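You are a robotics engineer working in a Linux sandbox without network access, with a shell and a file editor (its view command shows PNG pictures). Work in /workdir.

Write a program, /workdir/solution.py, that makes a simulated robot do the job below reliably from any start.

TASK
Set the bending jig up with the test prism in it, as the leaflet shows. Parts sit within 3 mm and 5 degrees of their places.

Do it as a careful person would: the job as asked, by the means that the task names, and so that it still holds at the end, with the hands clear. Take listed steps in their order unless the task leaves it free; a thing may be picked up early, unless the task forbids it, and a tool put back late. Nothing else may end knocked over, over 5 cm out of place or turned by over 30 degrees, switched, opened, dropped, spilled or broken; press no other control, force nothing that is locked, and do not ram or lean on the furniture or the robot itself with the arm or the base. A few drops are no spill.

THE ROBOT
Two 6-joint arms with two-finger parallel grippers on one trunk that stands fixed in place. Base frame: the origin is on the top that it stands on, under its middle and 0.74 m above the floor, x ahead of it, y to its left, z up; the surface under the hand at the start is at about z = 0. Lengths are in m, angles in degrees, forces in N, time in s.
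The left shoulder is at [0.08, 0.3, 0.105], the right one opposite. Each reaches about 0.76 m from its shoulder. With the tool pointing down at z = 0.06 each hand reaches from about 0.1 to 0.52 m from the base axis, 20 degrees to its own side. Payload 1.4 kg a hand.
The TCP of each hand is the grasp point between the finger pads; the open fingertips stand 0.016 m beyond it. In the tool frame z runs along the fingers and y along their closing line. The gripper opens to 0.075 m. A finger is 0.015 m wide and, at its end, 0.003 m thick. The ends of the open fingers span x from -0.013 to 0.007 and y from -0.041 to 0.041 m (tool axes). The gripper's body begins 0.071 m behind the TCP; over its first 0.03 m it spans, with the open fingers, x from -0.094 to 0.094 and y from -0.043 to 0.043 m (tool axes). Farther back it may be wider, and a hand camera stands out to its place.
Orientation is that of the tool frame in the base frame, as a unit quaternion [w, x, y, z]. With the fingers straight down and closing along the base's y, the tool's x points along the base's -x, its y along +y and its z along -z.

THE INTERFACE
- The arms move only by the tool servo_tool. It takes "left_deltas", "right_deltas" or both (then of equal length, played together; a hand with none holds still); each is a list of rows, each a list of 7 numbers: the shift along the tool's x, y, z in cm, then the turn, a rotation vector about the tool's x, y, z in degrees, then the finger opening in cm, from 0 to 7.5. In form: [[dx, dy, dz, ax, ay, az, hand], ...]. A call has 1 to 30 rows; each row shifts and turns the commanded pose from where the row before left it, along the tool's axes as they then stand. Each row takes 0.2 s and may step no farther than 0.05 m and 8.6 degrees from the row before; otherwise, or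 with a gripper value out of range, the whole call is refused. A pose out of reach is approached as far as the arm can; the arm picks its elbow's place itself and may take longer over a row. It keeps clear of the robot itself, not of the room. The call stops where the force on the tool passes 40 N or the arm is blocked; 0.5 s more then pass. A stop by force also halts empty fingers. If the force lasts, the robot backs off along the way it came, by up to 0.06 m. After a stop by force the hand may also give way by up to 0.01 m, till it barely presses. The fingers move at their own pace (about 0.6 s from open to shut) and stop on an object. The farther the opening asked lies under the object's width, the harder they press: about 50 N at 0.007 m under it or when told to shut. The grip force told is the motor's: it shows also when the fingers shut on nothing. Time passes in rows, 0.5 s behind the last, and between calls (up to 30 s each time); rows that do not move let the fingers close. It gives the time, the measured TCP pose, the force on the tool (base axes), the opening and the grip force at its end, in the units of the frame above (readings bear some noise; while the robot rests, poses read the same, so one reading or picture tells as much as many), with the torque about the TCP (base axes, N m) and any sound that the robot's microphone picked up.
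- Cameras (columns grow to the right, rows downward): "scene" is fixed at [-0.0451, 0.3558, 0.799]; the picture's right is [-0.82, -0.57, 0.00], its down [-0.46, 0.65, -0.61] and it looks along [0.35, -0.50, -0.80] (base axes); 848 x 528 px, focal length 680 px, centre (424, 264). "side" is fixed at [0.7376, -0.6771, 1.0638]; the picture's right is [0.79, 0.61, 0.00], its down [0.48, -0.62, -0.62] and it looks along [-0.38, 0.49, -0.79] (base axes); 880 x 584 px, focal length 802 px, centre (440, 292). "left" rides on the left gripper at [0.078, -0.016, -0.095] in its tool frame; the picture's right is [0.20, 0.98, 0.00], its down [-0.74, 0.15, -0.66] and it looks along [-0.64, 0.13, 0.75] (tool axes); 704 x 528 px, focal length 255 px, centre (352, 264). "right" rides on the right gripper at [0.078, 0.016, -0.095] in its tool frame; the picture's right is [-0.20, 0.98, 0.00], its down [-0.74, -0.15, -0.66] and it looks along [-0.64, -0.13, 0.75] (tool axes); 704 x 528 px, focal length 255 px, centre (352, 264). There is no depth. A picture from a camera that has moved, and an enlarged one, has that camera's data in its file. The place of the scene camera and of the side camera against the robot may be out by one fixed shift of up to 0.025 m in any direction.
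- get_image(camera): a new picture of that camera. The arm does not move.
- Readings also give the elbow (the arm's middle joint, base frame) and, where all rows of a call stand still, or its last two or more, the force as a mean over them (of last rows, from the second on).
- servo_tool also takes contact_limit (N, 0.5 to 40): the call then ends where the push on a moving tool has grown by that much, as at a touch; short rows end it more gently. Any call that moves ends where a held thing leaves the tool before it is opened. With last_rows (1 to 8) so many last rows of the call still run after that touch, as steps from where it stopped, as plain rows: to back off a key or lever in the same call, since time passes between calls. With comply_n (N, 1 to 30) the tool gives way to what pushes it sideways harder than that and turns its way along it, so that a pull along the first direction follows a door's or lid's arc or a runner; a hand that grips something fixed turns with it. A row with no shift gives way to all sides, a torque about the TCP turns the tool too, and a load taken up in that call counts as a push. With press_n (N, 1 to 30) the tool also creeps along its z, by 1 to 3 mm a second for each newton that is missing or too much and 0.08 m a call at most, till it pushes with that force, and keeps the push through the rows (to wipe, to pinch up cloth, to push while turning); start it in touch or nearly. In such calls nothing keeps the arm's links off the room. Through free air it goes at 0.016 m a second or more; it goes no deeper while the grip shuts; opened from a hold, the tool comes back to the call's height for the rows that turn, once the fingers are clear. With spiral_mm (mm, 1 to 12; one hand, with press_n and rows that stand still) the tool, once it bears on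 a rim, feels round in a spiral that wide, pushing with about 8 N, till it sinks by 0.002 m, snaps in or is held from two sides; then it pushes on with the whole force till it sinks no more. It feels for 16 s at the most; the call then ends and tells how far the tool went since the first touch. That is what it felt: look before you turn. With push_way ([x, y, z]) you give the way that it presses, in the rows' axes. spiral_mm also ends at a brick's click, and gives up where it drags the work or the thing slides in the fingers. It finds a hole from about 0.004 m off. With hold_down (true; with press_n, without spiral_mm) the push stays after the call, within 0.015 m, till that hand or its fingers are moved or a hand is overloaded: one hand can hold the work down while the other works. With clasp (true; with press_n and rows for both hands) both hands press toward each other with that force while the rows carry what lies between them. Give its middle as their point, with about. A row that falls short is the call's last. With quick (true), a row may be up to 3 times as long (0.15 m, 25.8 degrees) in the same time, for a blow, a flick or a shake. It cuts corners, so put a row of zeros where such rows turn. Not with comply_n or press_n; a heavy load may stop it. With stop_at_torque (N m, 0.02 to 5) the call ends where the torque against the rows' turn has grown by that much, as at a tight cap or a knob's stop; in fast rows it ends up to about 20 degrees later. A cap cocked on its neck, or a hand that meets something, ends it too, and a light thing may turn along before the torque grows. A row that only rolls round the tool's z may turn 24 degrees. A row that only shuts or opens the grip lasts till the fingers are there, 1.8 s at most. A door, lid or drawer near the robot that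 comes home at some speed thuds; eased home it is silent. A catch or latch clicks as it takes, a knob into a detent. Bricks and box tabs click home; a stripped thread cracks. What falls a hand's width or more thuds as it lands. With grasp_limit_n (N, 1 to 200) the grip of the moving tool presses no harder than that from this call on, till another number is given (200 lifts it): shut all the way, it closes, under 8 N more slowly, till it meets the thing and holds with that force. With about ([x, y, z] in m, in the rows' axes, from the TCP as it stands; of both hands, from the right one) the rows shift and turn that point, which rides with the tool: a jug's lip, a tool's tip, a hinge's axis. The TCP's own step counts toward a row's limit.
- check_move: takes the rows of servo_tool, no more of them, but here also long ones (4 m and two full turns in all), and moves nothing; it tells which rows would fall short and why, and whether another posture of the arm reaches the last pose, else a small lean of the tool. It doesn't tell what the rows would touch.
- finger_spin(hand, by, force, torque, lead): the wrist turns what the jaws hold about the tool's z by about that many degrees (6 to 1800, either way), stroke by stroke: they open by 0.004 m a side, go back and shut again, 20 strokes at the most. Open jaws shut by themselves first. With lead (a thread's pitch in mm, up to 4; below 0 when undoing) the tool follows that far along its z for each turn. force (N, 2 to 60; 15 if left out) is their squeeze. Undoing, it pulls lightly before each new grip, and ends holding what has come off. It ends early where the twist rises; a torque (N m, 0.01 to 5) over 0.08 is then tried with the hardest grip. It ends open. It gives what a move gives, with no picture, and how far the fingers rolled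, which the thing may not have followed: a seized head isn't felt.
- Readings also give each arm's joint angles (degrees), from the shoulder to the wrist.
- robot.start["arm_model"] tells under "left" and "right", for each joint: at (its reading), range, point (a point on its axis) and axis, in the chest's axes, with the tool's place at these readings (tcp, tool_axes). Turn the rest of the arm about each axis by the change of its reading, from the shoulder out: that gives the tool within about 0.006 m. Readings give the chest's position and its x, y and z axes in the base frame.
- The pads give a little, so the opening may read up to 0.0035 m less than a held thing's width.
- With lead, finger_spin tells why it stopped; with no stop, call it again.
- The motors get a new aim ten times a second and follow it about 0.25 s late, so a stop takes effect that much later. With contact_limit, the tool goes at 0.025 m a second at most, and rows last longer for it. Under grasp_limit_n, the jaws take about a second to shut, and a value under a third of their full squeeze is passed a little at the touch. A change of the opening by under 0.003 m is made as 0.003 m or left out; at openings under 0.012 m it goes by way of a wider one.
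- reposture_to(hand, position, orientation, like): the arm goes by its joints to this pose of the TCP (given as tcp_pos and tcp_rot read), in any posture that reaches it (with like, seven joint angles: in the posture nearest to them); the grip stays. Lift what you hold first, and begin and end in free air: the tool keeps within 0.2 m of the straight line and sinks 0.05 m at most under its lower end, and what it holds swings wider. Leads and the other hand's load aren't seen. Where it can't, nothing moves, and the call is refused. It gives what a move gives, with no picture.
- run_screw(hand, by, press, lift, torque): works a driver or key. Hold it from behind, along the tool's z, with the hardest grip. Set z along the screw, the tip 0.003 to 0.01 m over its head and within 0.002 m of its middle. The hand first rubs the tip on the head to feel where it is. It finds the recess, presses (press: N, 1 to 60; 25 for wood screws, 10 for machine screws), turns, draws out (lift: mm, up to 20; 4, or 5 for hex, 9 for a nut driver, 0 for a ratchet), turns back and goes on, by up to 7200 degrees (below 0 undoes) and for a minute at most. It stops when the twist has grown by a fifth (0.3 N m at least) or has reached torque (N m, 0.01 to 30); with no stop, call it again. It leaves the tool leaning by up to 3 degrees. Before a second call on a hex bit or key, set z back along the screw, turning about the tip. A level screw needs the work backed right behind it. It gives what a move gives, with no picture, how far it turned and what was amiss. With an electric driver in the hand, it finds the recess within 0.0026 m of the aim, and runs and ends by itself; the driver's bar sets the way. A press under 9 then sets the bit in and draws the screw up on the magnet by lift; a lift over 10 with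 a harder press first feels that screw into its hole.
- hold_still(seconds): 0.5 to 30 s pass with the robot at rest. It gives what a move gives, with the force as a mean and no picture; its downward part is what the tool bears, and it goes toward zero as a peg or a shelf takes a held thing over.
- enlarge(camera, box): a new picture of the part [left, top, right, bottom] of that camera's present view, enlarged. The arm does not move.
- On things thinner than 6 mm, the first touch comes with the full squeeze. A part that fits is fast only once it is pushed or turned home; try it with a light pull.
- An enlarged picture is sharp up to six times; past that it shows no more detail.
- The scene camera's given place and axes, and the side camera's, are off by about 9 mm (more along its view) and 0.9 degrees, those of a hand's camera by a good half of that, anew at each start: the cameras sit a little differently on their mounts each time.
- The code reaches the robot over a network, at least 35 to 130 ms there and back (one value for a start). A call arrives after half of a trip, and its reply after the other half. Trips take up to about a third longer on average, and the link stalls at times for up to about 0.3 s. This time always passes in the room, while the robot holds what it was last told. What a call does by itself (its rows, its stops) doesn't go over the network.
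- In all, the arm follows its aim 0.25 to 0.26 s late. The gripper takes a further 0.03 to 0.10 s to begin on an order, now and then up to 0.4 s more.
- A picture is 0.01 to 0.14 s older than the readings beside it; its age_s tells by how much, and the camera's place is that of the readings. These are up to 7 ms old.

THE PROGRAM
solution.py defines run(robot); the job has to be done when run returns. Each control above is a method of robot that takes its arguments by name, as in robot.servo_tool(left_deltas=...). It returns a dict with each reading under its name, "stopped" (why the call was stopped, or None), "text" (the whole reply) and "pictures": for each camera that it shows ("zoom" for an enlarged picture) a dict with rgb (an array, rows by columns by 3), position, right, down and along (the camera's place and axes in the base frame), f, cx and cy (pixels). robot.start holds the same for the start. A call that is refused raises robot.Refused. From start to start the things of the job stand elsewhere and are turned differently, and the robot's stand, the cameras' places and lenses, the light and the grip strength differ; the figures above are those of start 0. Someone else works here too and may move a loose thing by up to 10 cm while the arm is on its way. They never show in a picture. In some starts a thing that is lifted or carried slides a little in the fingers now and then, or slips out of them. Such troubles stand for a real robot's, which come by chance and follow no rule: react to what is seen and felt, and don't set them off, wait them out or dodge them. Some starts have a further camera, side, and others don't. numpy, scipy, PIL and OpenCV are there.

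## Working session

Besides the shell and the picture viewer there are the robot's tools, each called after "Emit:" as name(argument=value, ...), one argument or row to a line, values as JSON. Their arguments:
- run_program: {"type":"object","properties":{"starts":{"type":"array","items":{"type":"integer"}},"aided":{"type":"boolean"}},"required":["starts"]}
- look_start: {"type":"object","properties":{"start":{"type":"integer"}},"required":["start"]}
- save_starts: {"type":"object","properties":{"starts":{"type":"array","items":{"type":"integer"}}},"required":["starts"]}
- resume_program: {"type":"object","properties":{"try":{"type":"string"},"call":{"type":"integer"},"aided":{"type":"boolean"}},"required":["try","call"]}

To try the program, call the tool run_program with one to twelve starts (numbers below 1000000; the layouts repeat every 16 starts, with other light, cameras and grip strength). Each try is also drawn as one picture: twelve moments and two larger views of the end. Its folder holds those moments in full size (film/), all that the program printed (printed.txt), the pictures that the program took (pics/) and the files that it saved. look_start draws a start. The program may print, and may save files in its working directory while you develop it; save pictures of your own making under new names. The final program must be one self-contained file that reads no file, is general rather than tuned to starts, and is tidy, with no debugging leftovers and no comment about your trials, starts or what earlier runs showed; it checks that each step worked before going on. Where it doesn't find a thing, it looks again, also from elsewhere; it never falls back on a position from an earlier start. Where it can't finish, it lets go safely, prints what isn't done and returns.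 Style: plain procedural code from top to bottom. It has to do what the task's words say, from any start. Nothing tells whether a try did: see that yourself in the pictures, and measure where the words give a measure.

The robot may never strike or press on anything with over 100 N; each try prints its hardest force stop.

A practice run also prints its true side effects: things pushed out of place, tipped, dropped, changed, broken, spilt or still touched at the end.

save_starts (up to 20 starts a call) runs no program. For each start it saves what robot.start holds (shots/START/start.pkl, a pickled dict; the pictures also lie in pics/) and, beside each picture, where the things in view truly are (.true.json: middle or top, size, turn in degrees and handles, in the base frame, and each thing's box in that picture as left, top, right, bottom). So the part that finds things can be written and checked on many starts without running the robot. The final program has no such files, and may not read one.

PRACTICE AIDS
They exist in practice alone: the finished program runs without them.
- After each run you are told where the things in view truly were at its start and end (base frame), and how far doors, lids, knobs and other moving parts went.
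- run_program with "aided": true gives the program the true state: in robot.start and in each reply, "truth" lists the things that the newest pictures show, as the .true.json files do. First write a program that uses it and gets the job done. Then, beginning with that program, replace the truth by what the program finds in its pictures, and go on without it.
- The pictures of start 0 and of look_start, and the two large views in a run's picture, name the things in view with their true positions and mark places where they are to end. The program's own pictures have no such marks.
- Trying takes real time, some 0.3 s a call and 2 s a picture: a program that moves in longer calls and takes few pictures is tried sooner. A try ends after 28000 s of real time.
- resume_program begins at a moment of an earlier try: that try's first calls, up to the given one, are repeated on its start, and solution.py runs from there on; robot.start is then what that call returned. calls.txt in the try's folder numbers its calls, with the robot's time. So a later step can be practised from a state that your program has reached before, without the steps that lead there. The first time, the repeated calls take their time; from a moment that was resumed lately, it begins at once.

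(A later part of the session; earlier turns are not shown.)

View /workdir/runs/016_start10/film.png

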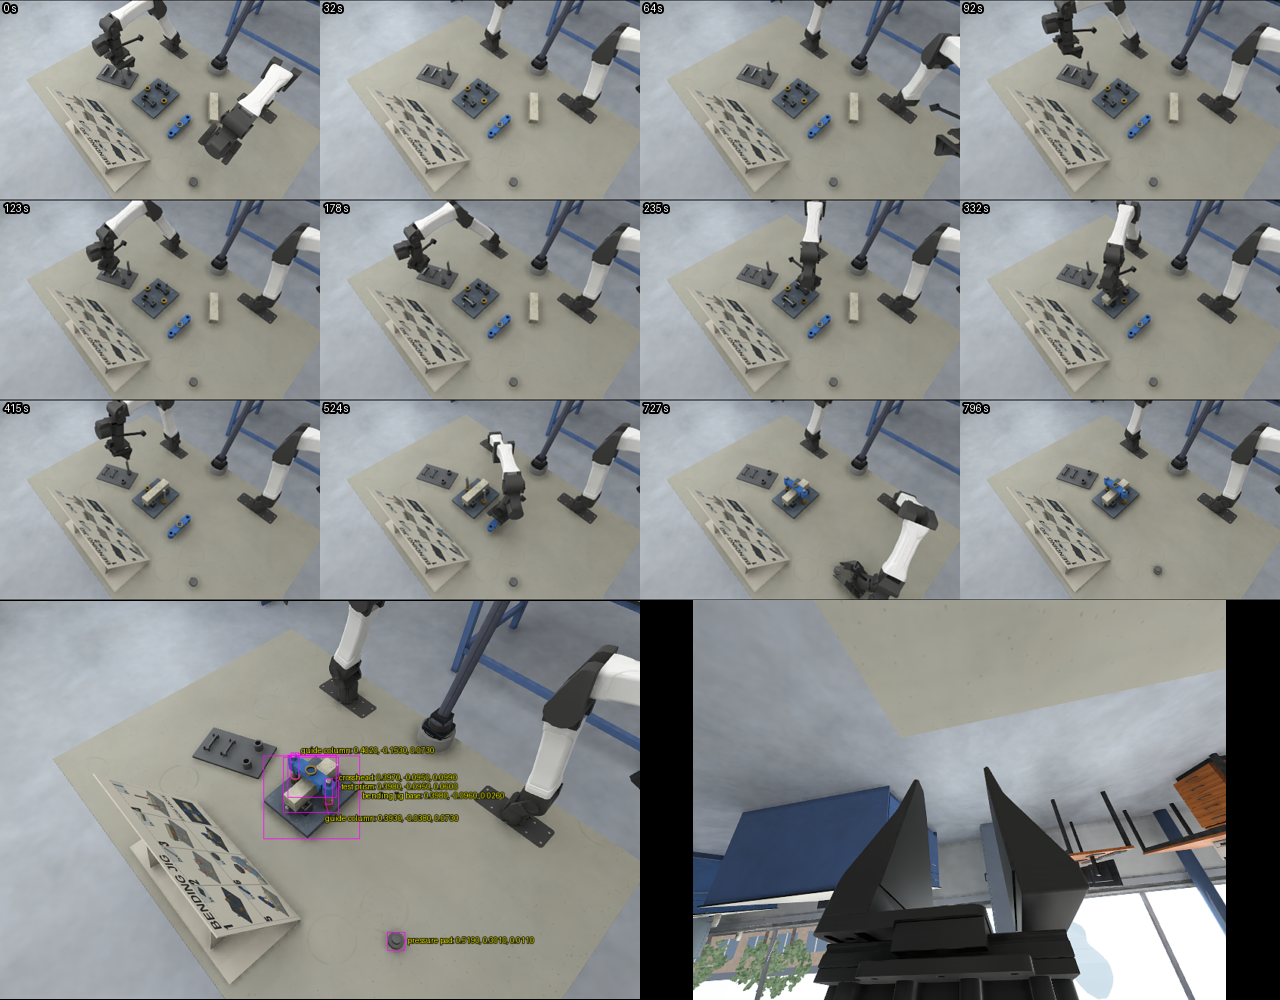

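```bash
cd /workdir; cat build.sh; wc -l src/*; cat src/1_geometry.py src/2_models.py
```

```text
#!/bin/sh
cd /workdir; cat src/*.py > solution.py; [ "$1" = final ] || cat dev/hooks.py >> solution.py; python3 -c "exec(open('solution.py').read())"; wc -l solution.py
  133 src/1_geometry.py
  231 src/2_models.py
  259 src/3_fit.py
  126 src/4_belief.py
  118 src/5_arm.py
  249 src/6_look.py
  257 src/7_plan.py
  414 src/8_job.py
 1787 total
"""Sets the bending jig up as its leaflet shows: rollers, prism, columns, crosshead, pressure pad.

Every part is found by fitting a model of its edges to the pictures. The hand cameras measure the
held part and its seat in the same picture, so the errors of the soft arms drop out.
"""
from functools import lru_cache
from itertools import islice, product

import cv2
import numpy as np
from scipy.spatial import ConvexHull
from scipy.spatial.transform import Rotation

MM = 0.001
DEG = np.pi / 180
HANDS = ("left", "right")
UP = np.array([0.0, 0.0, 1.0])


# ---------------------------------------------------------------- frames

def turn(vector):
    return cv2.Rodrigues(np.array(vector, float))[0]


def turn_vector(R):
    return Rotation.from_matrix(R).as_rotvec()


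def about(axis, angle):
    """Rotation about the x, y or z axis (0, 1, 2), in radians."""
    i, j = (axis + 1) % 3, (axis + 2) % 3
    R = np.eye(3)
    R[i, i] = R[j, j] = np.cos(angle)
    R[j, i] = np.sin(angle)
    R[i, j] = -R[j, i]
    return R


def frame(position=(0, 0, 0), R=None):
    T = np.eye(4)
    T[:3, 3] = position
    if R is not None:
        T[:3, :3] = R
    return T


def shifted(x, y, z):
    """A shift given in mm."""
    return frame((x * MM, y * MM, z * MM))


def spun(axis, degrees):
    return frame(R=about(axis, degrees * DEG))


def inverse(T):
    return frame(-T[:3, :3].T @ T[:3, 3], T[:3, :3].T)


def moved(T, points):
    return np.asarray(points) @ T[:3, :3].T + T[:3, 3]


def raised(T, height):
    return frame((0, 0, height)) @ T


def blend(A, B, share):
    R = A[:3, :3] @ turn(share * turn_vector(A[:3, :3].T @ B[:3, :3]))
    return frame(A[:3, 3] + share * (B[:3, 3] - A[:3, 3]), R)


def gap(A, B):
    """Distance and angle between two poses."""
    return np.linalg.norm(A[:3, 3] - B[:3, 3]), np.arccos(np.clip(((A[:3, :3] * B[:3, :3]).sum() - 1) / 2, -1, 1))


def twist(A, B, pivot):
    """The shift of a pivot and the turn that lead from pose A to pose B, along A's axes."""
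    step = inverse(A) @ B
    return np.concatenate([moved(step, pivot) - pivot, turn_vector(step[:3, :3])])


def twisted(A, change, pivot):
    return A @ frame(pivot + change[:3], turn(change[3:])) @ frame(-pivot)


def unit(v):
    return v / max(np.linalg.norm(v), 1e-12)


# ---------------------------------------------------------------- arm kinematics
# Joints, alike for both arms: pan, shoulder, elbow, wrist pitch, wrist yaw, roll.

UPPER_ARM, FOREARM, WRIST_LINK, ELBOW_BEND = 0.264, 0.2522, 0.074, 13.76 * DEG
WRIST_TO_TCP = np.array([0.044, 0.0, 0.1663])
ROOT = {"left": np.array([0.06, 0.3, 0.105]), "right": np.array([0.06, -0.3, 0.105])}
LOWEST = np.array([-140, -80, 20, -86, -85, -116]) * DEG
HIGHEST = np.array([140, 112, 168, 86.5, 85, 116]) * DEG
DOWN = np.diag([-1.0, 1.0, -1.0])


def tool_pose(hand, q):
    pan = about(2, q[0])
    slope = q[1] + q[2] - ELBOW_BEND
    out = 0.02 + UPPER_ARM * np.sin(q[1]) + FOREARM * np.sin(slope)
    up = UPPER_ARM * np.cos(q[1]) + FOREARM * np.cos(slope)
    link = pan @ about(1, q[1] + q[2] + q[3])
    R = link @ about(0, q[4]) @ about(2, q[5])
    return frame(ROOT[hand] + pan @ [out, 0, up] + link[:, 2] * WRIST_LINK + R @ WRIST_TO_TCP, R)


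def joints_for(hand, T):
    """Joint angles for a tool pose; out of reach, the elbow's angle falls below its range."""
    w = T[:3, 3] - T[:3, :3] @ WRIST_TO_TCP - ROOT[hand]
    pan = np.arctan2(w[1], w[0])
    M = about(2, -pan) @ T[:3, :3]
    pitch = np.arctan2(M[0, 2], M[2, 2]) % (2 * np.pi)
    out = np.hypot(w[0], w[1]) - 0.02 - WRIST_LINK * np.sin(pitch)
    up = w[2] - WRIST_LINK * np.cos(pitch)
    cosine = (out ** 2 + up ** 2 - UPPER_ARM ** 2 - FOREARM ** 2) / (2 * UPPER_ARM * FOREARM)
    bend = np.arccos(min(max(cosine, -1), 1))
    shoulder = np.arctan2(out, up) - np.arctan2(FOREARM * np.sin(bend), UPPER_ARM + FOREARM * np.cos(bend))
    elbow = bend + ELBOW_BEND
    return np.array([pan, shoulder, elbow, pitch - shoulder - elbow,
                     -np.arctan2(M[1, 2], np.hypot(M[0, 2], M[2, 2])), np.arctan2(M[1, 0], M[1, 1])])


def joint_room(q):
    return min((q - LOWEST).min(), (HIGHEST - q).min())


# ---------------------------------------------------------------- models (measures in mm)
# A model has edges and coloured spots to be matched with pictures, and convex solids that hide
# things and are in the way. Its riders are (model, pose) pairs that move with it.

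# Lightness and blueness against the table's, each with its tolerance.
COLOURS = {"table": (-0.05, 0.2, 0.0, 0.07), "slate": (-0.45, 0.22, 0.22, 0.09), "grey": (-0.45, 0.22, 0.11, 0.08),
           "stone": (0.12, 0.16, -0.03, 0.06), "blue": (-0.35, 0.35, 0.85, 0.3), "brass": (-0.35, 0.4, -0.45, 0.22),
           "print": (-0.65, 0.3, 0.25, 0.2), "steel": (-0.25, 0.45, 0.06, 0.1)}


def convex(points):
    points = np.asarray(points, float)
    middle = (points.min(0) + points.max(0)) / 2
    return {"planes": np.unique(ConvexHull(points).equations.round(6), axis=0), "middle": middle,
            "radius": np.linalg.norm(points - middle, axis=1).max(), "corners": points}


def empty_model():
    return {"lines": [], "rings": [], "flanks": [], "solids": [], "spots": [], "colours": [], "riders": []}


def rectangle(x0, x1, y0, y1, z):
    return [(x0, y0, z), (x1, y0, z), (x1, y1, z), (x0, y1, z)]


def circle(count):
    angles = np.arange(count) * 2 * np.pi / count
    return np.stack([np.cos(angles), np.sin(angles), 0 * angles], 1)


def add_loft(model, loops, faint=()):
    """A solid through some loops of corners; the faint loops give no edges."""
    loops = [np.array(loop, float) * MM for loop in loops]
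    for k, loop in enumerate(loops):
        if k not in faint:
            model["lines"] += zip(loop, np.roll(loop, 1, axis=0))
    for lower, upper in zip(loops, loops[1:]):
        model["lines"] += zip(lower, upper)
    model["solids"].append(convex(np.vstack(loops)))


def add_box(model, x0, x1, y0, y1, z0, z1, faint=()):
    add_loft(model, [rectangle(x0, x1, y0, y1, z0), rectangle(x0, x1, y0, y1, z1)], faint)


def add_turned(model, x, y, profile, bore=None, faint=()):
    """A round solid from (radius, height) pairs, with the mouth of a bore in its top."""
    profile = np.array(profile, float) * MM
    foot = np.array([x, y, 0]) * MM
    model["rings"] += [(foot + z * UP, r) for k, (r, z) in enumerate(profile) if k not in faint]
    if bore:
        model["rings"].append((foot + profile[-1, 1] * UP, bore * MM))
    model["flanks"] += [(foot, lower, upper) for lower, upper in zip(profile, profile[1:])]
    model["solids"].append(convex(np.vstack([foot + z * UP + r * circle(16) for r, z in profile])))


def add_hull(model, points):
    """A solid that gives no edges."""
    model["solids"].append(convex(np.array(points, float) * MM))


def add_spots(model, colour, points):
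    for point in points:
        model["spots"].append(np.array(point, float) * MM)
        model["colours"].append(list(COLOURS).index(colour))


def along(a, b, step):
    """Points along a line, and its direction at each."""
    count = int(np.linalg.norm(b - a) / step + 0.45)
    return a + np.outer((np.arange(count) + 0.5) / max(count, 1), b - a), np.tile(unit(b - a), (count, 1))


def probes(solid, step):
    """A solid's corners, and points along its edges."""
    hull = ConvexHull(solid["corners"])
    points = [hull.points[hull.vertices]]
    for face, (corners, neighbours) in enumerate(zip(hull.simplices, hull.neighbors)):
        for k, other in enumerate(neighbours):
            if other > face and hull.equations[face, :3] @ hull.equations[other, :3] < 0.999:
                points.append(along(*hull.points[np.delete(corners, k)], step)[0])
    return np.vstack(points)


def finished(model, step, probe_step=8):
    pieces = [(np.zeros((0, 3)),) * 2] + [along(a, b, step * MM) for a, b in model["lines"]]
    for centre, radius in model["rings"]:
        spokes = circle(int(9 * radius / (step * MM)))
        pieces.append((centre + radius * spokes, np.cross(UP, spokes)))
    solids = model["solids"]
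    corners = np.vstack([solid["corners"] for solid in solids])
    model.update(points=np.vstack([p for p, _ in pieces]), tangents=np.vstack([t for _, t in pieces]),
                 spots=np.array(model["spots"]), colours=np.array(model["colours"]), step=step * MM,
                 corners=corners[ConvexHull(corners).vertices], low=corners.min(0), high=corners.max(0),
                 middle=(corners.min(0) + corners.max(0)) / 2, radius=np.linalg.norm(np.ptp(corners, axis=0)) / 2,
                 probes=np.vstack([probes(solid, probe_step * MM) for solid in solids]),
                 planes=np.vstack([solid["planes"] for solid in solids]),
                 first_planes=np.cumsum([0] + [len(solid["planes"]) for solid in solids[:-1]]))
    return model


def base_model():
    model = empty_model()
    add_box(model, -99.5, 99.5, -79.5, 79.5, 2.5, 17.5)
    for s in (1, -1):
        add_turned(model, 0, 58 * s, [(13.95, 18), (13.95, 40)], bore=8.7)
        add_spots(model, "brass", 11.5 * circle(6) + (0, 58 * s, 40))
        add_turned(model, 86.5 * s, 0, [(5, 18), (5, 48.5), (1.5, 52)], faint=[0])
        x = 50 * s
        add_box(model, x - 3.9, x + 3.9, -33, 33, 18, 29.8, faint=[0])
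        for t in (1, -1):
            add_loft(model, [rectangle(x - 14, x + 14, t * inner, t * 39, z)
                             for inner, z in ((33, 18), (33, 44.5), (35.5, 48))], faint=[1])
            for k in (1, -1):
                add_loft(model, [rectangle(x + k * side, x + k * 14, t * inner, t * 33, z)
                                 for side, inner, z in ((5.5, 21.5, 18), (5.5, 21.5, 44.5), (8, 24.5, 48))], faint=[1])
    add_spots(model, "slate", product((-88, -55, 55, 88), (-68, 68), [18]))
    add_spots(model, "slate", product((-88, 88), (-35, 35), [18]))
    return finished(model, 2)


def board_model():
    model = empty_model()
    add_box(model, -104.6, 104.6, -59.7, 59.7, 0.3, 7.6)
    for s in (1, -1):
        add_turned(model, -60, 35 * s, [(12.95, 8), (12.95, 32)], bore=8.5)
        for x in (20, 75):
            for k in (1, -1):
                add_box(model, x + 6 * k, x + 8.9 * k, 23.1 * s, 28.9 * s, 8, 21.8)
    for x in (20, 75):
        add_hull(model, rectangle(x - 4, x + 4, -30, 30, 8) + rectangle(x - 4, x + 4, -30, 30, 16))
    add_spots(model, "grey", product((-95, -20, 47, 95), (-50, 0, 50), [8]))
    add_spots(model, "table", [*product((-70, 0, 70), (-78, 78), [0]), (-123, 0, 0), (123, 0, 0)])
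    return finished(model, 2)


def rod_model(radius, length, chamfer):
    model = empty_model()
    half = length / 2
    add_turned(model, 0, 0, [(radius - chamfer, -half), (radius, chamfer - half),
                             (radius, half - chamfer), (radius - chamfer, half)])
    add_spots(model, "steel", [(0, 0, k * half / 4) for k in range(-3, 4)])
    return finished(model, 1.2, 15)


def prism_model():
    model = empty_model()
    add_box(model, -80, 80, -19.8, 19.8, -19.8, 19.8)
    add_spots(model, "stone", product((-70, -35, 0, 35, 70), (-10, 10), [20]))
    return finished(model, 2)


def crosshead_model():
    model = empty_model()
    add_box(model, -45.7, 45.7, -15.5, 15.5, 16, 31.8)
    add_turned(model, 0, 0, [(14.5, 32), (14.5, 39)], bore=11.1)
    for s in (1, -1):
        add_turned(model, 58 * s, 0, [(15.45, 0.1), (15.45, 32)], bore=7.25)
        add_box(model, 34.2 * s, 41.9 * s, -15.6, 15.6, 0, 16, faint=[1])
    add_spots(model, "blue", [*product((-42, -28, 28, 42), (-9, 9), [30]), (-69, 0, 30), (69, 0, 30)])
    return finished(model, 1.5)


def pad_model():
    model = empty_model()
    add_turned(model, 0, 0, [(17, 8.5), (17, 19.5), (14.5, 22)])
    add_turned(model, 0, 0, [(8, 0), (9.2, 1.5), (9.2, 8.5)], faint=[1, 2])
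    add_spots(model, "grey", 9 * circle(8) + (0, 0, 20))
    add_spots(model, "table", 36 * circle(8) + (0, 0, 12))
    return finished(model, 1)


def leaflet_model():
    model = empty_model()
    face = frame((0, -96.5, 4), about(0, 60 * DEG))
    add_loft(model, [moved(face, rectangle(-210, 210, 0, 300, z)) for z in (-4, 0)], faint=[0])
    add_loft(model, [moved(face, rectangle(107, 198, 27, 100, z)) for z in (-1, 0.1)], faint=[0])
    add_hull(model, rectangle(-210, 210, -90, 96, 0) + rectangle(-150, 150, 0, 40, 150))
    dark = [(118, 38), (185, 38), (118, 88), (185, 88), (-170, 183), (-130, 180), (25, 55), (75, 50)]
    blank = [(20, 282), (90, 282), (170, 282), (-150, 148), (-50, 146), (50, 120), (-130, 225), (50, 18)]
    add_spots(model, "print", moved(face, [(u, v, 0.2) for u, v in dark]))
    add_spots(model, "stone", moved(face, [(u, v, 0.2) for u, v in blank]))
    return finished(model, 4, 20)


def stand_model():
    """The mast and the arms' feet."""
    model = empty_model()
    for x, y, radius, height in ((0, 0, 60, 110), (0, 0, 35, 500), (60, 300, 55, 170), (60, -300, 55, 170)):
        add_hull(model, np.vstack([radius * circle(10) + (x, y, z) for z in (0, height)]))
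    return finished(model, 4, 25)


def add_fingers(model, opening):
    for s in (1, -1):
        front, back, outer, heel, knee = [(np.array(line) + [0, opening / 2, 0]) * [1, s, 1] for line in (
            [(7.1, 0.05, 15.5), (7.25, 0.05, 1.7), (7.2, 3.35, -52)],
            [(-3.8, 0.05, 15.5), (-16.3, 0.05, 1.7), (-31.5, 1.1, -15), (-46.7, 2.1, -32), (-55, 2.7, -41.5)],
            [(6.9, 2.8, 15.9), (7.1, 7.65, -11.7), (7, 23.7, -50)],
            [(7, 29, -62), (7, 4, -62), (7, 29, -72), (7, 4, -72), (-80, 4, -70), (-80, 25, -70)],
            [(7.2, 0.9, -11.7), (-28.5, 0.9, -11.7), (-28.5, 6, -11.7)])]
        for line in (front, back, outer, np.array([front[0], back[0]]), np.array([front[0], outer[0]])):
            model["lines"] += zip(line * MM, line[1:] * MM)
        add_hull(model, np.vstack([front[:2], back[:2], outer[:2], knee, back[0] + [0, 2.7 * s, 0]]))
        add_hull(model, np.vstack([knee, outer[1:], front[2], back[2:], heel]))


@lru_cache(64)
def finger_model(opening):
    """What a hand's camera sees of that hand, in the tool frame."""
    model = empty_model()
    add_fingers(model, opening)
    add_hull(model, rectangle(-90, -2, -50, 50, -68) + rectangle(-90, -2, -50, 50, -150))
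    return finished(model, 1, 50)


@lru_cache(64)
def hand_model(opening):
    """The room that fingers, body, camera and wrist take up, in the tool frame."""
    model = empty_model()
    add_fingers(model, opening)
    add_hull(model, rectangle(-94, 94, -45, 45, -71) + rectangle(-94, 98, -50, 50, -125))
    add_hull(model, np.vstack([95 * circle(8) + (-44, 0, z) for z in (-125, -215)]))
    return finished(model, 20, 10)


MODELS = {"base": base_model(), "board": board_model(), "roller": rod_model(5, 64, 0.8),
          "column": rod_model(7, 110, 2.1), "prism": prism_model(), "crosshead": crosshead_model(),
          "pad": pad_model(), "leaflet": leaflet_model(), "stand": stand_model()}
```

```bash
cd /workdir; cat src/3_fit.py src/4_belief.py
```

```text
# ---------------------------------------------------------------- fitting models to pictures
# Poses in this section are in the camera's frame; screens are (model, pose) pairs that may hide things.

HUE_GAIN = 2.5
table_tones = {}


def pixels(picture, points):
    depth = np.maximum(points[..., 2], 1e-4)
    return np.stack([picture["cx"] + picture["f"] * points[..., 0] / depth,
                     picture["cy"] + picture["f"] * points[..., 1] / depth], -1)


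def tones(picture, blur):
    """The blurred picture on a log scale, with its hues stressed against its lightness."""
    if blur not in picture:
        image = cv2.GaussianBlur(np.log(picture["rgb"].astype(np.float32) + 25), (0, 0), blur)
        picture[blur] = HUE_GAIN * image - (HUE_GAIN - 1) * image.mean(2, keepdims=True)
    return picture[blur]


def sampled(picture, blur, spots):
    at = (spots - 0.5).astype(np.float32)
    return cv2.remap(tones(picture, blur), at[..., 0], at[..., 1], cv2.INTER_LINEAR, borderMode=cv2.BORDER_REPLICATE)


def outline(model, eye):
    """Points and tangents of the fixed edges, and of the round parts' contours as seen from the eye."""
    pieces = [(model["points"], model["tangents"])]
    for foot, (r0, z0), (r1, z1) in model["flanks"]:
        e = eye - foot
        cosine = (r0 + (r1 - r0) / (z1 - z0) * (e[2] - z0)) / max(np.hypot(e[0], e[1]), 1e-9)
        if abs(cosine) < 1:
            for s in (1, -1):
                spoke = about(2, np.arctan2(e[1], e[0]) + s * np.arccos(cosine))[:, 0]
                pieces.append(along(foot + r0 * spoke + z0 * UP, foot + r1 * spoke + z1 * UP, model["step"]))
    return np.vstack([p for p, _ in pieces]), np.vstack([t for _, t in pieces])


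def hidden(model, eye, points, grow):
    """Which points lie behind or inside the model's solids, grown by so much."""
    covered = np.zeros(len(points), bool)
    rays = points - eye
    lengths = (rays * rays).sum(1)
    for solid in model["solids"]:
        towards = solid["middle"] - eye
        reach = rays @ towards
        share = np.clip(reach / lengths, 0, 1)
        near = ~covered & (towards @ towards - share * (2 * reach - share * lengths) < (solid["radius"] + abs(grow)) ** 2)
        if near.any():
            normals, offsets = solid["planes"][:, :3], solid["planes"][:, 3] - grow
            a, b = normals @ eye + offsets, points[near] @ normals.T + offsets
            cut = a / np.where(np.abs(a - b) < 1e-12, 1e-12, a - b)
            enter = np.where(a > 0, np.where(b > 0, 2, cut), 0).max(1)
            covered[near] = enter < np.where((a <= 0) & (b > 0), cut, 1).min(1)
    return covered


def in_view(picture, points, screens):
    """Which points the picture shows."""
    spots = pixels(picture, points)
    rows, columns = picture["rgb"].shape[:2]
    shown = (points[:, 2] > 0.03) & (spots > 3).all(1) & (spots < [columns - 3, rows - 3]).all(1)
    for model, pose in screens:
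        back = inverse(pose)
        shown[shown] = ~hidden(model, back[:3, 3], moved(back, points[shown]), 0.4 * MM)
    return shown


def own_edges(picture, model, pose, most=None):
    """The edge points that the model doesn't hide itself, and the edge's normal in the picture at each."""
    eye = inverse(pose)[:3, 3]
    points, tangents = outline(model, eye)
    if most and len(points) > most:
        some = np.linspace(0, len(points) - 1, most).astype(int)
        points, tangents = points[some], tangents[some]
    shown = ~hidden(model, eye, points, -0.2 * MM)
    points, tangents = points[shown], tangents[shown]
    seen = moved(pose, points)
    runs = (pixels(picture, moved(pose, points + 1e-4 * tangents)) - pixels(picture, seen)) / 1e-4
    lengths = np.linalg.norm(runs, axis=1)
    keep = (seen[:, 2] > 0.01) & (lengths * seen[:, 2] > 0.2 * picture["f"])
    return points[keep], runs[keep, ::-1] * [-1, 1] / lengths[keep, None]


def visible_edges(picture, model, pose, screens):
    """The edges of a model and of its riders that the picture shows, and their share of all."""
    bodies = [(body, pose @ local) for body, local in [(model, np.eye(4)), *model["riders"]]]
    pieces = []
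    for k, (body, place) in enumerate(bodies):
        points, normals = own_edges(picture, body, place)
        seen = moved(place, points)
        pieces.append((seen, normals, in_view(picture, seen, screens + bodies[:k] + bodies[k + 1:])))
    seen, normals, shown = map(np.concatenate, zip(*pieces))
    return moved(inverse(pose), seen[shown]), normals[shown], shown.sum() / max(len(shown), 1)


def edges_across(picture, spots, normals, reach):
    """Offsets and strengths (0 to 1) of the strongest steps in colour along each normal."""
    blur = 0.8 if reach <= 8 else 1.3 if reach <= 20 else 2.2
    step = 0.7 * blur
    offsets = np.arange(-int(reach / step) - 3, int(reach / step) + 4) * step
    profile = 0
    for side in (-2 * blur, 0, 2 * blur):
        at = (spots + side * normals[:, ::-1] * [1, -1])[:, None] + normals[:, None] * offsets[None, :, None]
        profile = profile + sampled(picture, blur, at) / 3
    slope = np.linalg.norm(profile[:, 2:] - profile[:, :-2], axis=2)
    a, b, c = slope[:, :-2], slope[:, 1:-1], slope[:, 2:]
    peaks = np.where((b > a) & (b >= c), b, 0)
    places = offsets[2:-2] + 0.5 * step * (a - c) / np.minimum(a - 2 * b + c, -1e-6)
    best = np.argsort(-peaks, axis=1)[:, :4]
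    peaks = np.take_along_axis(peaks, best, 1)
    return np.where(peaks > 0, np.take_along_axis(places, best, 1), 0), peaks ** 2 / (peaks ** 2 + 0.06 ** 2)


def fit(picture, model, expected, doubt, screens, start, spreads):
    """Moves the model from a start pose till its edges lie on those of the picture.

    `doubt` is the covariance of the expected pose, as a twist about the model's middle; `spreads` are
    the search widths in mm. Gives the pose and its covariance, the count and the share of the edge
    points that are in view, and as a score the share of these that was found.
    """
    pivot, pose, stiffness = model["middle"], start, np.linalg.inv(doubt)
    for spread in spreads:
        points, normals, share = visible_edges(picture, model, pose, screens)
        if len(points) < 12:
            return {"pose": start, "doubt": doubt, "count": 0, "share": 0.0, "score": 0.0}
        spots = pixels(picture, moved(pose, points))
        scale = MM * picture["f"] / np.median(moved(pose, points)[:, 2])
        width = max(spread * scale, 0.7)
        offsets, strengths = edges_across(picture, spots, normals, 2.5 * width + 1)
        for narrowing in (1, 1, 1, 0.7, 0.7):
            seen = moved(pose, points)
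            misses = offsets - ((pixels(picture, seen) - spots) * normals).sum(1)[:, None]
            likely = strengths * np.exp(-0.5 * (misses / (narrowing * width)) ** 2)
            weights = likely.sum(1) / (likely.sum(1) + 0.25) * np.sqrt(likely.max(1)) / (8 * width ** 2)
            across = np.column_stack([normals, -(normals * seen[:, :2]).sum(1) / seen[:, 2]])
            across = across * picture["f"] / seen[:, 2:] @ pose[:3, :3]
            rows = np.hstack([across, np.cross(points - pivot, across)])
            firmness = stiffness + (rows.T * weights) @ rows
            pull = (rows.T * weights) @ ((likely * misses).sum(1) / (likely.sum(1) + 1e-9))
            pose = twisted(pose, np.linalg.solve(firmness, pull - stiffness @ twist(expected, pose, pivot)), pivot)
    found = (strengths * np.exp(-0.5 * (misses / max(0.5 * scale, 1.0)) ** 2)).max(1)
    return {"pose": pose, "doubt": np.linalg.inv(firmness), "count": len(points), "share": share, "score": found.mean()}


# ---------------------------------------------------------------- searching pictures

EDGE_WAYS = 8


def level_grid(picture, camera, screens, level):
    """For every eighth pixel: where its ray comes down to a level, and whether no screen is in between."""
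    rows, columns = picture["rgb"].shape[:2]
    u, v = np.meshgrid(np.arange(4, columns, 8), np.arange(4, rows, 8))
    rays = np.stack([(u - picture["cx"]) / picture["f"], (v - picture["cy"]) / picture["f"], 1 + 0 * u], -1)
    ends = (rays * ((camera[2, 3] - level) / np.maximum(-rays @ camera[2, :3], 0.05))[..., None]).reshape(-1, 3)
    return moved(camera, ends).reshape(rays.shape), in_view(picture, ends, screens).reshape(u.shape)


def colour_maps(picture, camera, screens):
    """How well each pixel matches each of COLOURS."""
    if "colours" not in picture:
        places, shown = level_grid(picture, camera, screens, 0)
        shown &= (np.abs(places[..., 0] - 0.35) < 0.35) & (np.abs(places[..., 1]) < 0.55)
        samples = tones(picture, 0.8)[4::8, 4::8]
        if shown.mean() > 0.15 or picture["camera"] not in table_tones:
            samples = samples[shown] if shown.any() else samples.reshape(-1, 3)
            table_tones[picture["camera"]] = np.median(samples[samples.sum(1) >= np.percentile(samples.sum(1), 55)], 0)
        tint = tones(picture, 0.8) - table_tones[picture["camera"]]
        light, blue = tint.mean(2), (tint[..., 2] - tint[..., 0]) / HUE_GAIN
        picture["colours"] = np.array([np.exp(-0.5 * (((light - l) / dl) ** 2 + ((blue - b) / db) ** 2))
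                                       for l, dl, b, db in COLOURS.values()])
    return picture["colours"]


def colour_match(picture, camera, model, pose, screens):
    """How well the picture's colours agree with the model's spots."""
    seen = moved(pose, model["spots"])
    shown = in_view(picture, seen, screens)
    columns, rows = pixels(picture, seen[shown]).astype(int).T
    return (colour_maps(picture, camera, screens)[model["colours"][shown], rows, columns].sum() + 0.4) / (shown.sum() + 1)


def gloss_match(picture, model, pose, screens):
    """How much a rod's place looks like one (0 to 1): shaded across, even along, and ending at its ends."""
    eye, (radius, _, half) = inverse(pose)[:3, 3], model["high"]
    spokes = np.array([about(2, np.arctan2(eye[1], eye[0]) + angle * DEG)[:, 0] for angle in range(-54, 55, 18)])
    face = 2 * radius * abs(eye[2]) / np.hypot(eye[0], eye[1])
    below, above = [s * (half + 2 * MM + face * (s * eye[2] > half)) for s in (-1, 1)]
    heights = np.array([below, *np.linspace(-0.85, 0.85, 14) * half, above])
    seen = moved(pose, radius * spokes + heights[:, None, None] * UP)
    shown = in_view(picture, seen[1:-1].reshape(-1, 3), screens).reshape(14, -1).mean(1) > 0.7
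    if shown.sum() < 6 or not shown[[0, -1]].any():
        return 0.0
    rows = sampled(picture, 0.8, pixels(picture, seen))
    body, ends = rows[1:-1][shown], (rows[[0, -1]] - rows[[1, -2]])[shown[[0, -1]]]
    contrast = min(body.mean(0).std(0).mean(), *np.sqrt((ends ** 2).mean((1, 2))))
    return contrast / (contrast + body.std(0).mean() + 0.03)


def answer_maps(picture, camera, screens, level, shrink):
    """Shrunken maps, side by side, of the edges in each direction and of each colour."""
    def small(image):
        return cv2.resize(image, None, fx=1 / shrink, fy=1 / shrink, interpolation=cv2.INTER_AREA)

    image = small(tones(picture, 0.8))
    gx, gy = cv2.Sobel(image, -1, 1, 0) / 4, cv2.Sobel(image, -1, 0, 1) / 4
    power = (gx * gx + gy * gy).sum(2)
    way = np.arctan2(2 * (gx * gy).sum(2), (gx * gx - gy * gy).sum(2)) / 2
    edges = np.array([power / (power + 0.15 ** 2) * np.cos(way - k * np.pi / EDGE_WAYS) ** 6 for k in range(EDGE_WAYS)])
    edges = np.array([cv2.GaussianBlur(cv2.dilate(e, np.ones((3, 3))), (0, 0), 0.9) for e in edges.astype(np.float32)])
    edges = 1.5 * (edges - 0.6 * edges.mean(0))
    maps = np.concatenate([edges, [small(c) for c in colour_maps(picture, camera, screens)]])
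    shown = cv2.resize(level_grid(picture, camera, screens, level + MM)[1].astype(np.float32), image.shape[1::-1])
    return np.hstack(maps * shown + 0.2 * (1 - shown)), image.shape[1]


def search(picture, camera, screens, model, rests, centre, reach, step):
    """The most promising poses, in the world, of a model that is shifted about from any of the rests.

    The rests are poses at the origin; the model is tried every `step` within `reach` (x, y) of `centre`,
    which lies on the surface that bears it.
    """
    back, maps, found = inverse(camera), {}, []
    size = min(0.45 * np.linalg.norm(camera[:3, 3] - centre), 60 * step)
    counts = np.ceil(2 * np.array(reach) / size).astype(int)
    halves = np.array(reach) / counts
    shifts = np.array(list(product(*[np.linspace(-h, h, int(2 * h / step) + 2) for h in halves], [0])))
    offsets = (shifts @ back[:3, :3].T).astype(np.float32)
    for i, j in product(*map(range, counts)):
        tile = centre + np.append(halves * (2 * np.array([i, j]) + 1) - reach, 0)
        if not in_view(picture, moved(back, tile + shifts[::7]), []).any():
            continue
        shrink = 1.4 ** max(0, round(np.log(0.45 * step * picture["f"] / max(moved(back, tile)[2], 0.08)) / np.log(1.4)))
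        if shrink not in maps:
            maps[shrink] = answer_maps(picture, camera, screens, centre[2], shrink)
        answers, width = maps[shrink]
        for rest in rests:
            pose = back @ frame(tile) @ rest
            points, normals = own_edges(picture, model, pose, 220)
            if len(points) < 12:
                continue
            ways = np.round(np.arctan2(normals[:, 1], normals[:, 0]) / np.pi * EDGE_WAYS) % EDGE_WAYS
            channels = np.concatenate([ways, EDGE_WAYS + model["colours"]]).astype(np.float32)
            seen = moved(pose, np.vstack([points, model["spots"]])).astype(np.float32)
            zoom = np.float32(picture["f"] / shrink) / np.maximum(seen[:, 2:] + offsets[:, 2], 0.02)
            u = np.clip((seen[:, :1] + offsets[:, 0]) * zoom + np.float32(picture["cx"] / shrink - 0.5), 0, width - 1)
            v = (seen[:, 1:2] + offsets[:, 1]) * zoom + np.float32(picture["cy"] / shrink - 0.5)
            values = cv2.remap(answers, u + channels[:, None] * width, v, cv2.INTER_NEAREST, borderMode=cv2.BORDER_REPLICATE)
            scores = values[:len(points)].mean(0) * (0.25 + values[len(points):].mean(0))
            found.append((scores.max(), frame(tile + shifts[scores.argmax()]) @ rest))
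    best = []
    for _, pose in sorted(found, key=lambda entry: -entry[0]):
        if len(best) < 4 and all(gap(pose, other)[0] > 3 * step or gap(pose, other)[1] > 20 * DEG for other in best):
            best.append(pose)
    return best


# ---------------------------------------------------------------- what is known
# One Kalman filter holds the errors of both arms and of the fixed cameras, and the places of all
# things on the table. Other things ride on the board, on the base or in a hand.

ORDER = ("roller 1", "roller 2", "prism", "column 1", "column 2", "crosshead", "pad")
RODS = ("roller", "column")
FIXED_CAMERAS = ("scene", "side")
# An arm's errors: lasting and passing joint offsets, then the shift and the tilt of its foot.
ARM_DOUBT = np.array([1, 1, 1, 2.2, 1.6, 2.2, *[0.2] * 6, 0.6, 0.3, 0.2, 0.7, 1.1]) * DEG
CAMERA_DOUBT = np.array([15 * MM] * 3 + [0.7 * DEG] * 3)
PLACE_DOUBT = np.array([40 * MM, 40 * MM, 20 * DEG])
MODEL_DOUBT = np.diag(np.array([0.3 * MM] * 3 + [0.2 * DEG] * 3) ** 2)
DOUBTS = {**dict.fromkeys(HANDS, ARM_DOUBT), **dict.fromkeys(FIXED_CAMERAS, CAMERA_DOUBT),
          **dict.fromkeys(("base", "board", "leaflet") + ORDER, PLACE_DOUBT)}
SLOTS = dict(zip(DOUBTS, np.split(np.arange(sum(map(len, DOUBTS.values()))), np.cumsum([*map(len, DOUBTS.values())]))))

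rig = {}
arms = {}
belief = {}
things = {}
last_places = {}


class Mishap(Exception):
    """A step that did not work."""


def kind(name):
    return name.split()[0]


def model_of(name):
    return MODELS[kind(name)]


def arm_errors(hand, state):
    errors = (belief["mean"] if state is None else state)[SLOTS[hand]]
    foot = frame(ROOT[hand] + errors[12:15], turn([errors[15], errors[16], 0])) @ frame(-ROOT[hand])
    return errors[:6] + errors[6:12], foot


def true_tool(hand, joints=None, state=None):
    offsets, foot = arm_errors(hand, state)
    return foot @ tool_pose(hand, (arms[hand]["joints"] if joints is None else joints) + offsets)


def joints_to(hand, pose):
    offsets, foot = arm_errors(hand, None)
    return joints_for(hand, inverse(foot) @ pose) - offsets


def camera_pose(picture, state=None):
    camera = picture["camera"]
    if camera in HANDS:
        return true_tool(camera, picture["joints"], state) @ arms[camera]["mount"]
    return twisted(picture["given"], (belief["mean"] if state is None else state)[SLOTS[camera]], np.zeros(3))


def pose_of(name, state=None):
    on, local = things[name]["on"], things[name]["local"]
    if on == "table":
        x, y, yaw = (belief["mean"] if state is None else state)[SLOTS[name]]
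        return frame((x, y, 0), about(2, yaw)) @ local
    return (true_tool(on, state=state) if on in HANDS else pose_of(on, state)) @ local


def fade(slot, spread, kept=0.0):
    """Lets the filter forget all but a share of what it knows of some of its figures."""
    belief["mean"][slot] *= kept
    belief["doubt"][slot, :] *= kept
    belief["doubt"][:, slot] *= kept
    belief["doubt"][slot, slot] += (1 - kept ** 2) * spread ** 2


def put_on_table(name, pose, doubt=PLACE_DOUBT):
    things[name] = {"on": "table", "local": frame((0, 0, pose[2, 3]), pose[:3, :3])}
    fade(SLOTS[name], doubt)
    belief["mean"][SLOTS[name][:2]] = pose[:2, 3]


def expectation(name, picture, state):
    """The pose of a thing on the table in a camera's frame, its slopes by the filter's figures, and its doubt."""
    def seen(figures):
        return inverse(camera_pose(picture, figures)) @ pose_of(name, figures)

    expected = seen(state)
    slopes = np.zeros((6, len(state)))
    for k in (*SLOTS[picture["camera"]], *SLOTS[name]):
        slopes[:, k] = twist(expected, seen(state + 1e-5 * (np.arange(len(state)) == k)), model_of(name)["middle"]) / 1e-5
    return expected, slopes, slopes @ belief["doubt"] @ slopes.T + MODEL_DOUBT


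def learn(name, picture, result):
    """Takes the fit of a thing on the table into the filter; a surprise makes the filter less sure."""
    state = belief["mean"]
    expected, _, doubt = expectation(name, picture, state)
    news = twist(expected, result["pose"], model_of(name)["middle"])
    widening = np.ones(len(state))
    widening[[*SLOTS[picture["camera"]], *SLOTS[name]]] = np.clip(news @ np.linalg.solve(doubt + result["doubt"], news) / 14, 1, 4) ** 0.5
    belief["doubt"] = belief["doubt"] * np.outer(widening, widening)
    for _ in range(3):
        expected, slopes, doubt = expectation(name, picture, state)
        gain = belief["doubt"] @ slopes.T @ np.linalg.inv(doubt)
        news = twist(expected, result["pose"], model_of(name)["middle"]) + slopes @ (state - belief["mean"])
        state = belief["mean"] + gain @ news
    left = np.eye(len(state)) - gain @ slopes
    belief.update(mean=state, doubt=left @ belief["doubt"] @ left.T + gain @ (MODEL_DOUBT + result["doubt"]) @ gain.T)


def lose(name):
    last_places.setdefault(name, []).append(moved(pose_of(name), model_of(name)["middle"]))
    del things[name]


def obstacles(but=()):
    return [(MODELS["stand"], np.eye(4))] + [(model_of(name), pose_of(name)) for name in things if name not in but]


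def is_fitted(name):
    return name in things and "fitted" in things[name]


def held_by(hand):
    return [name for name in things if things[name]["on"] == hand]
```

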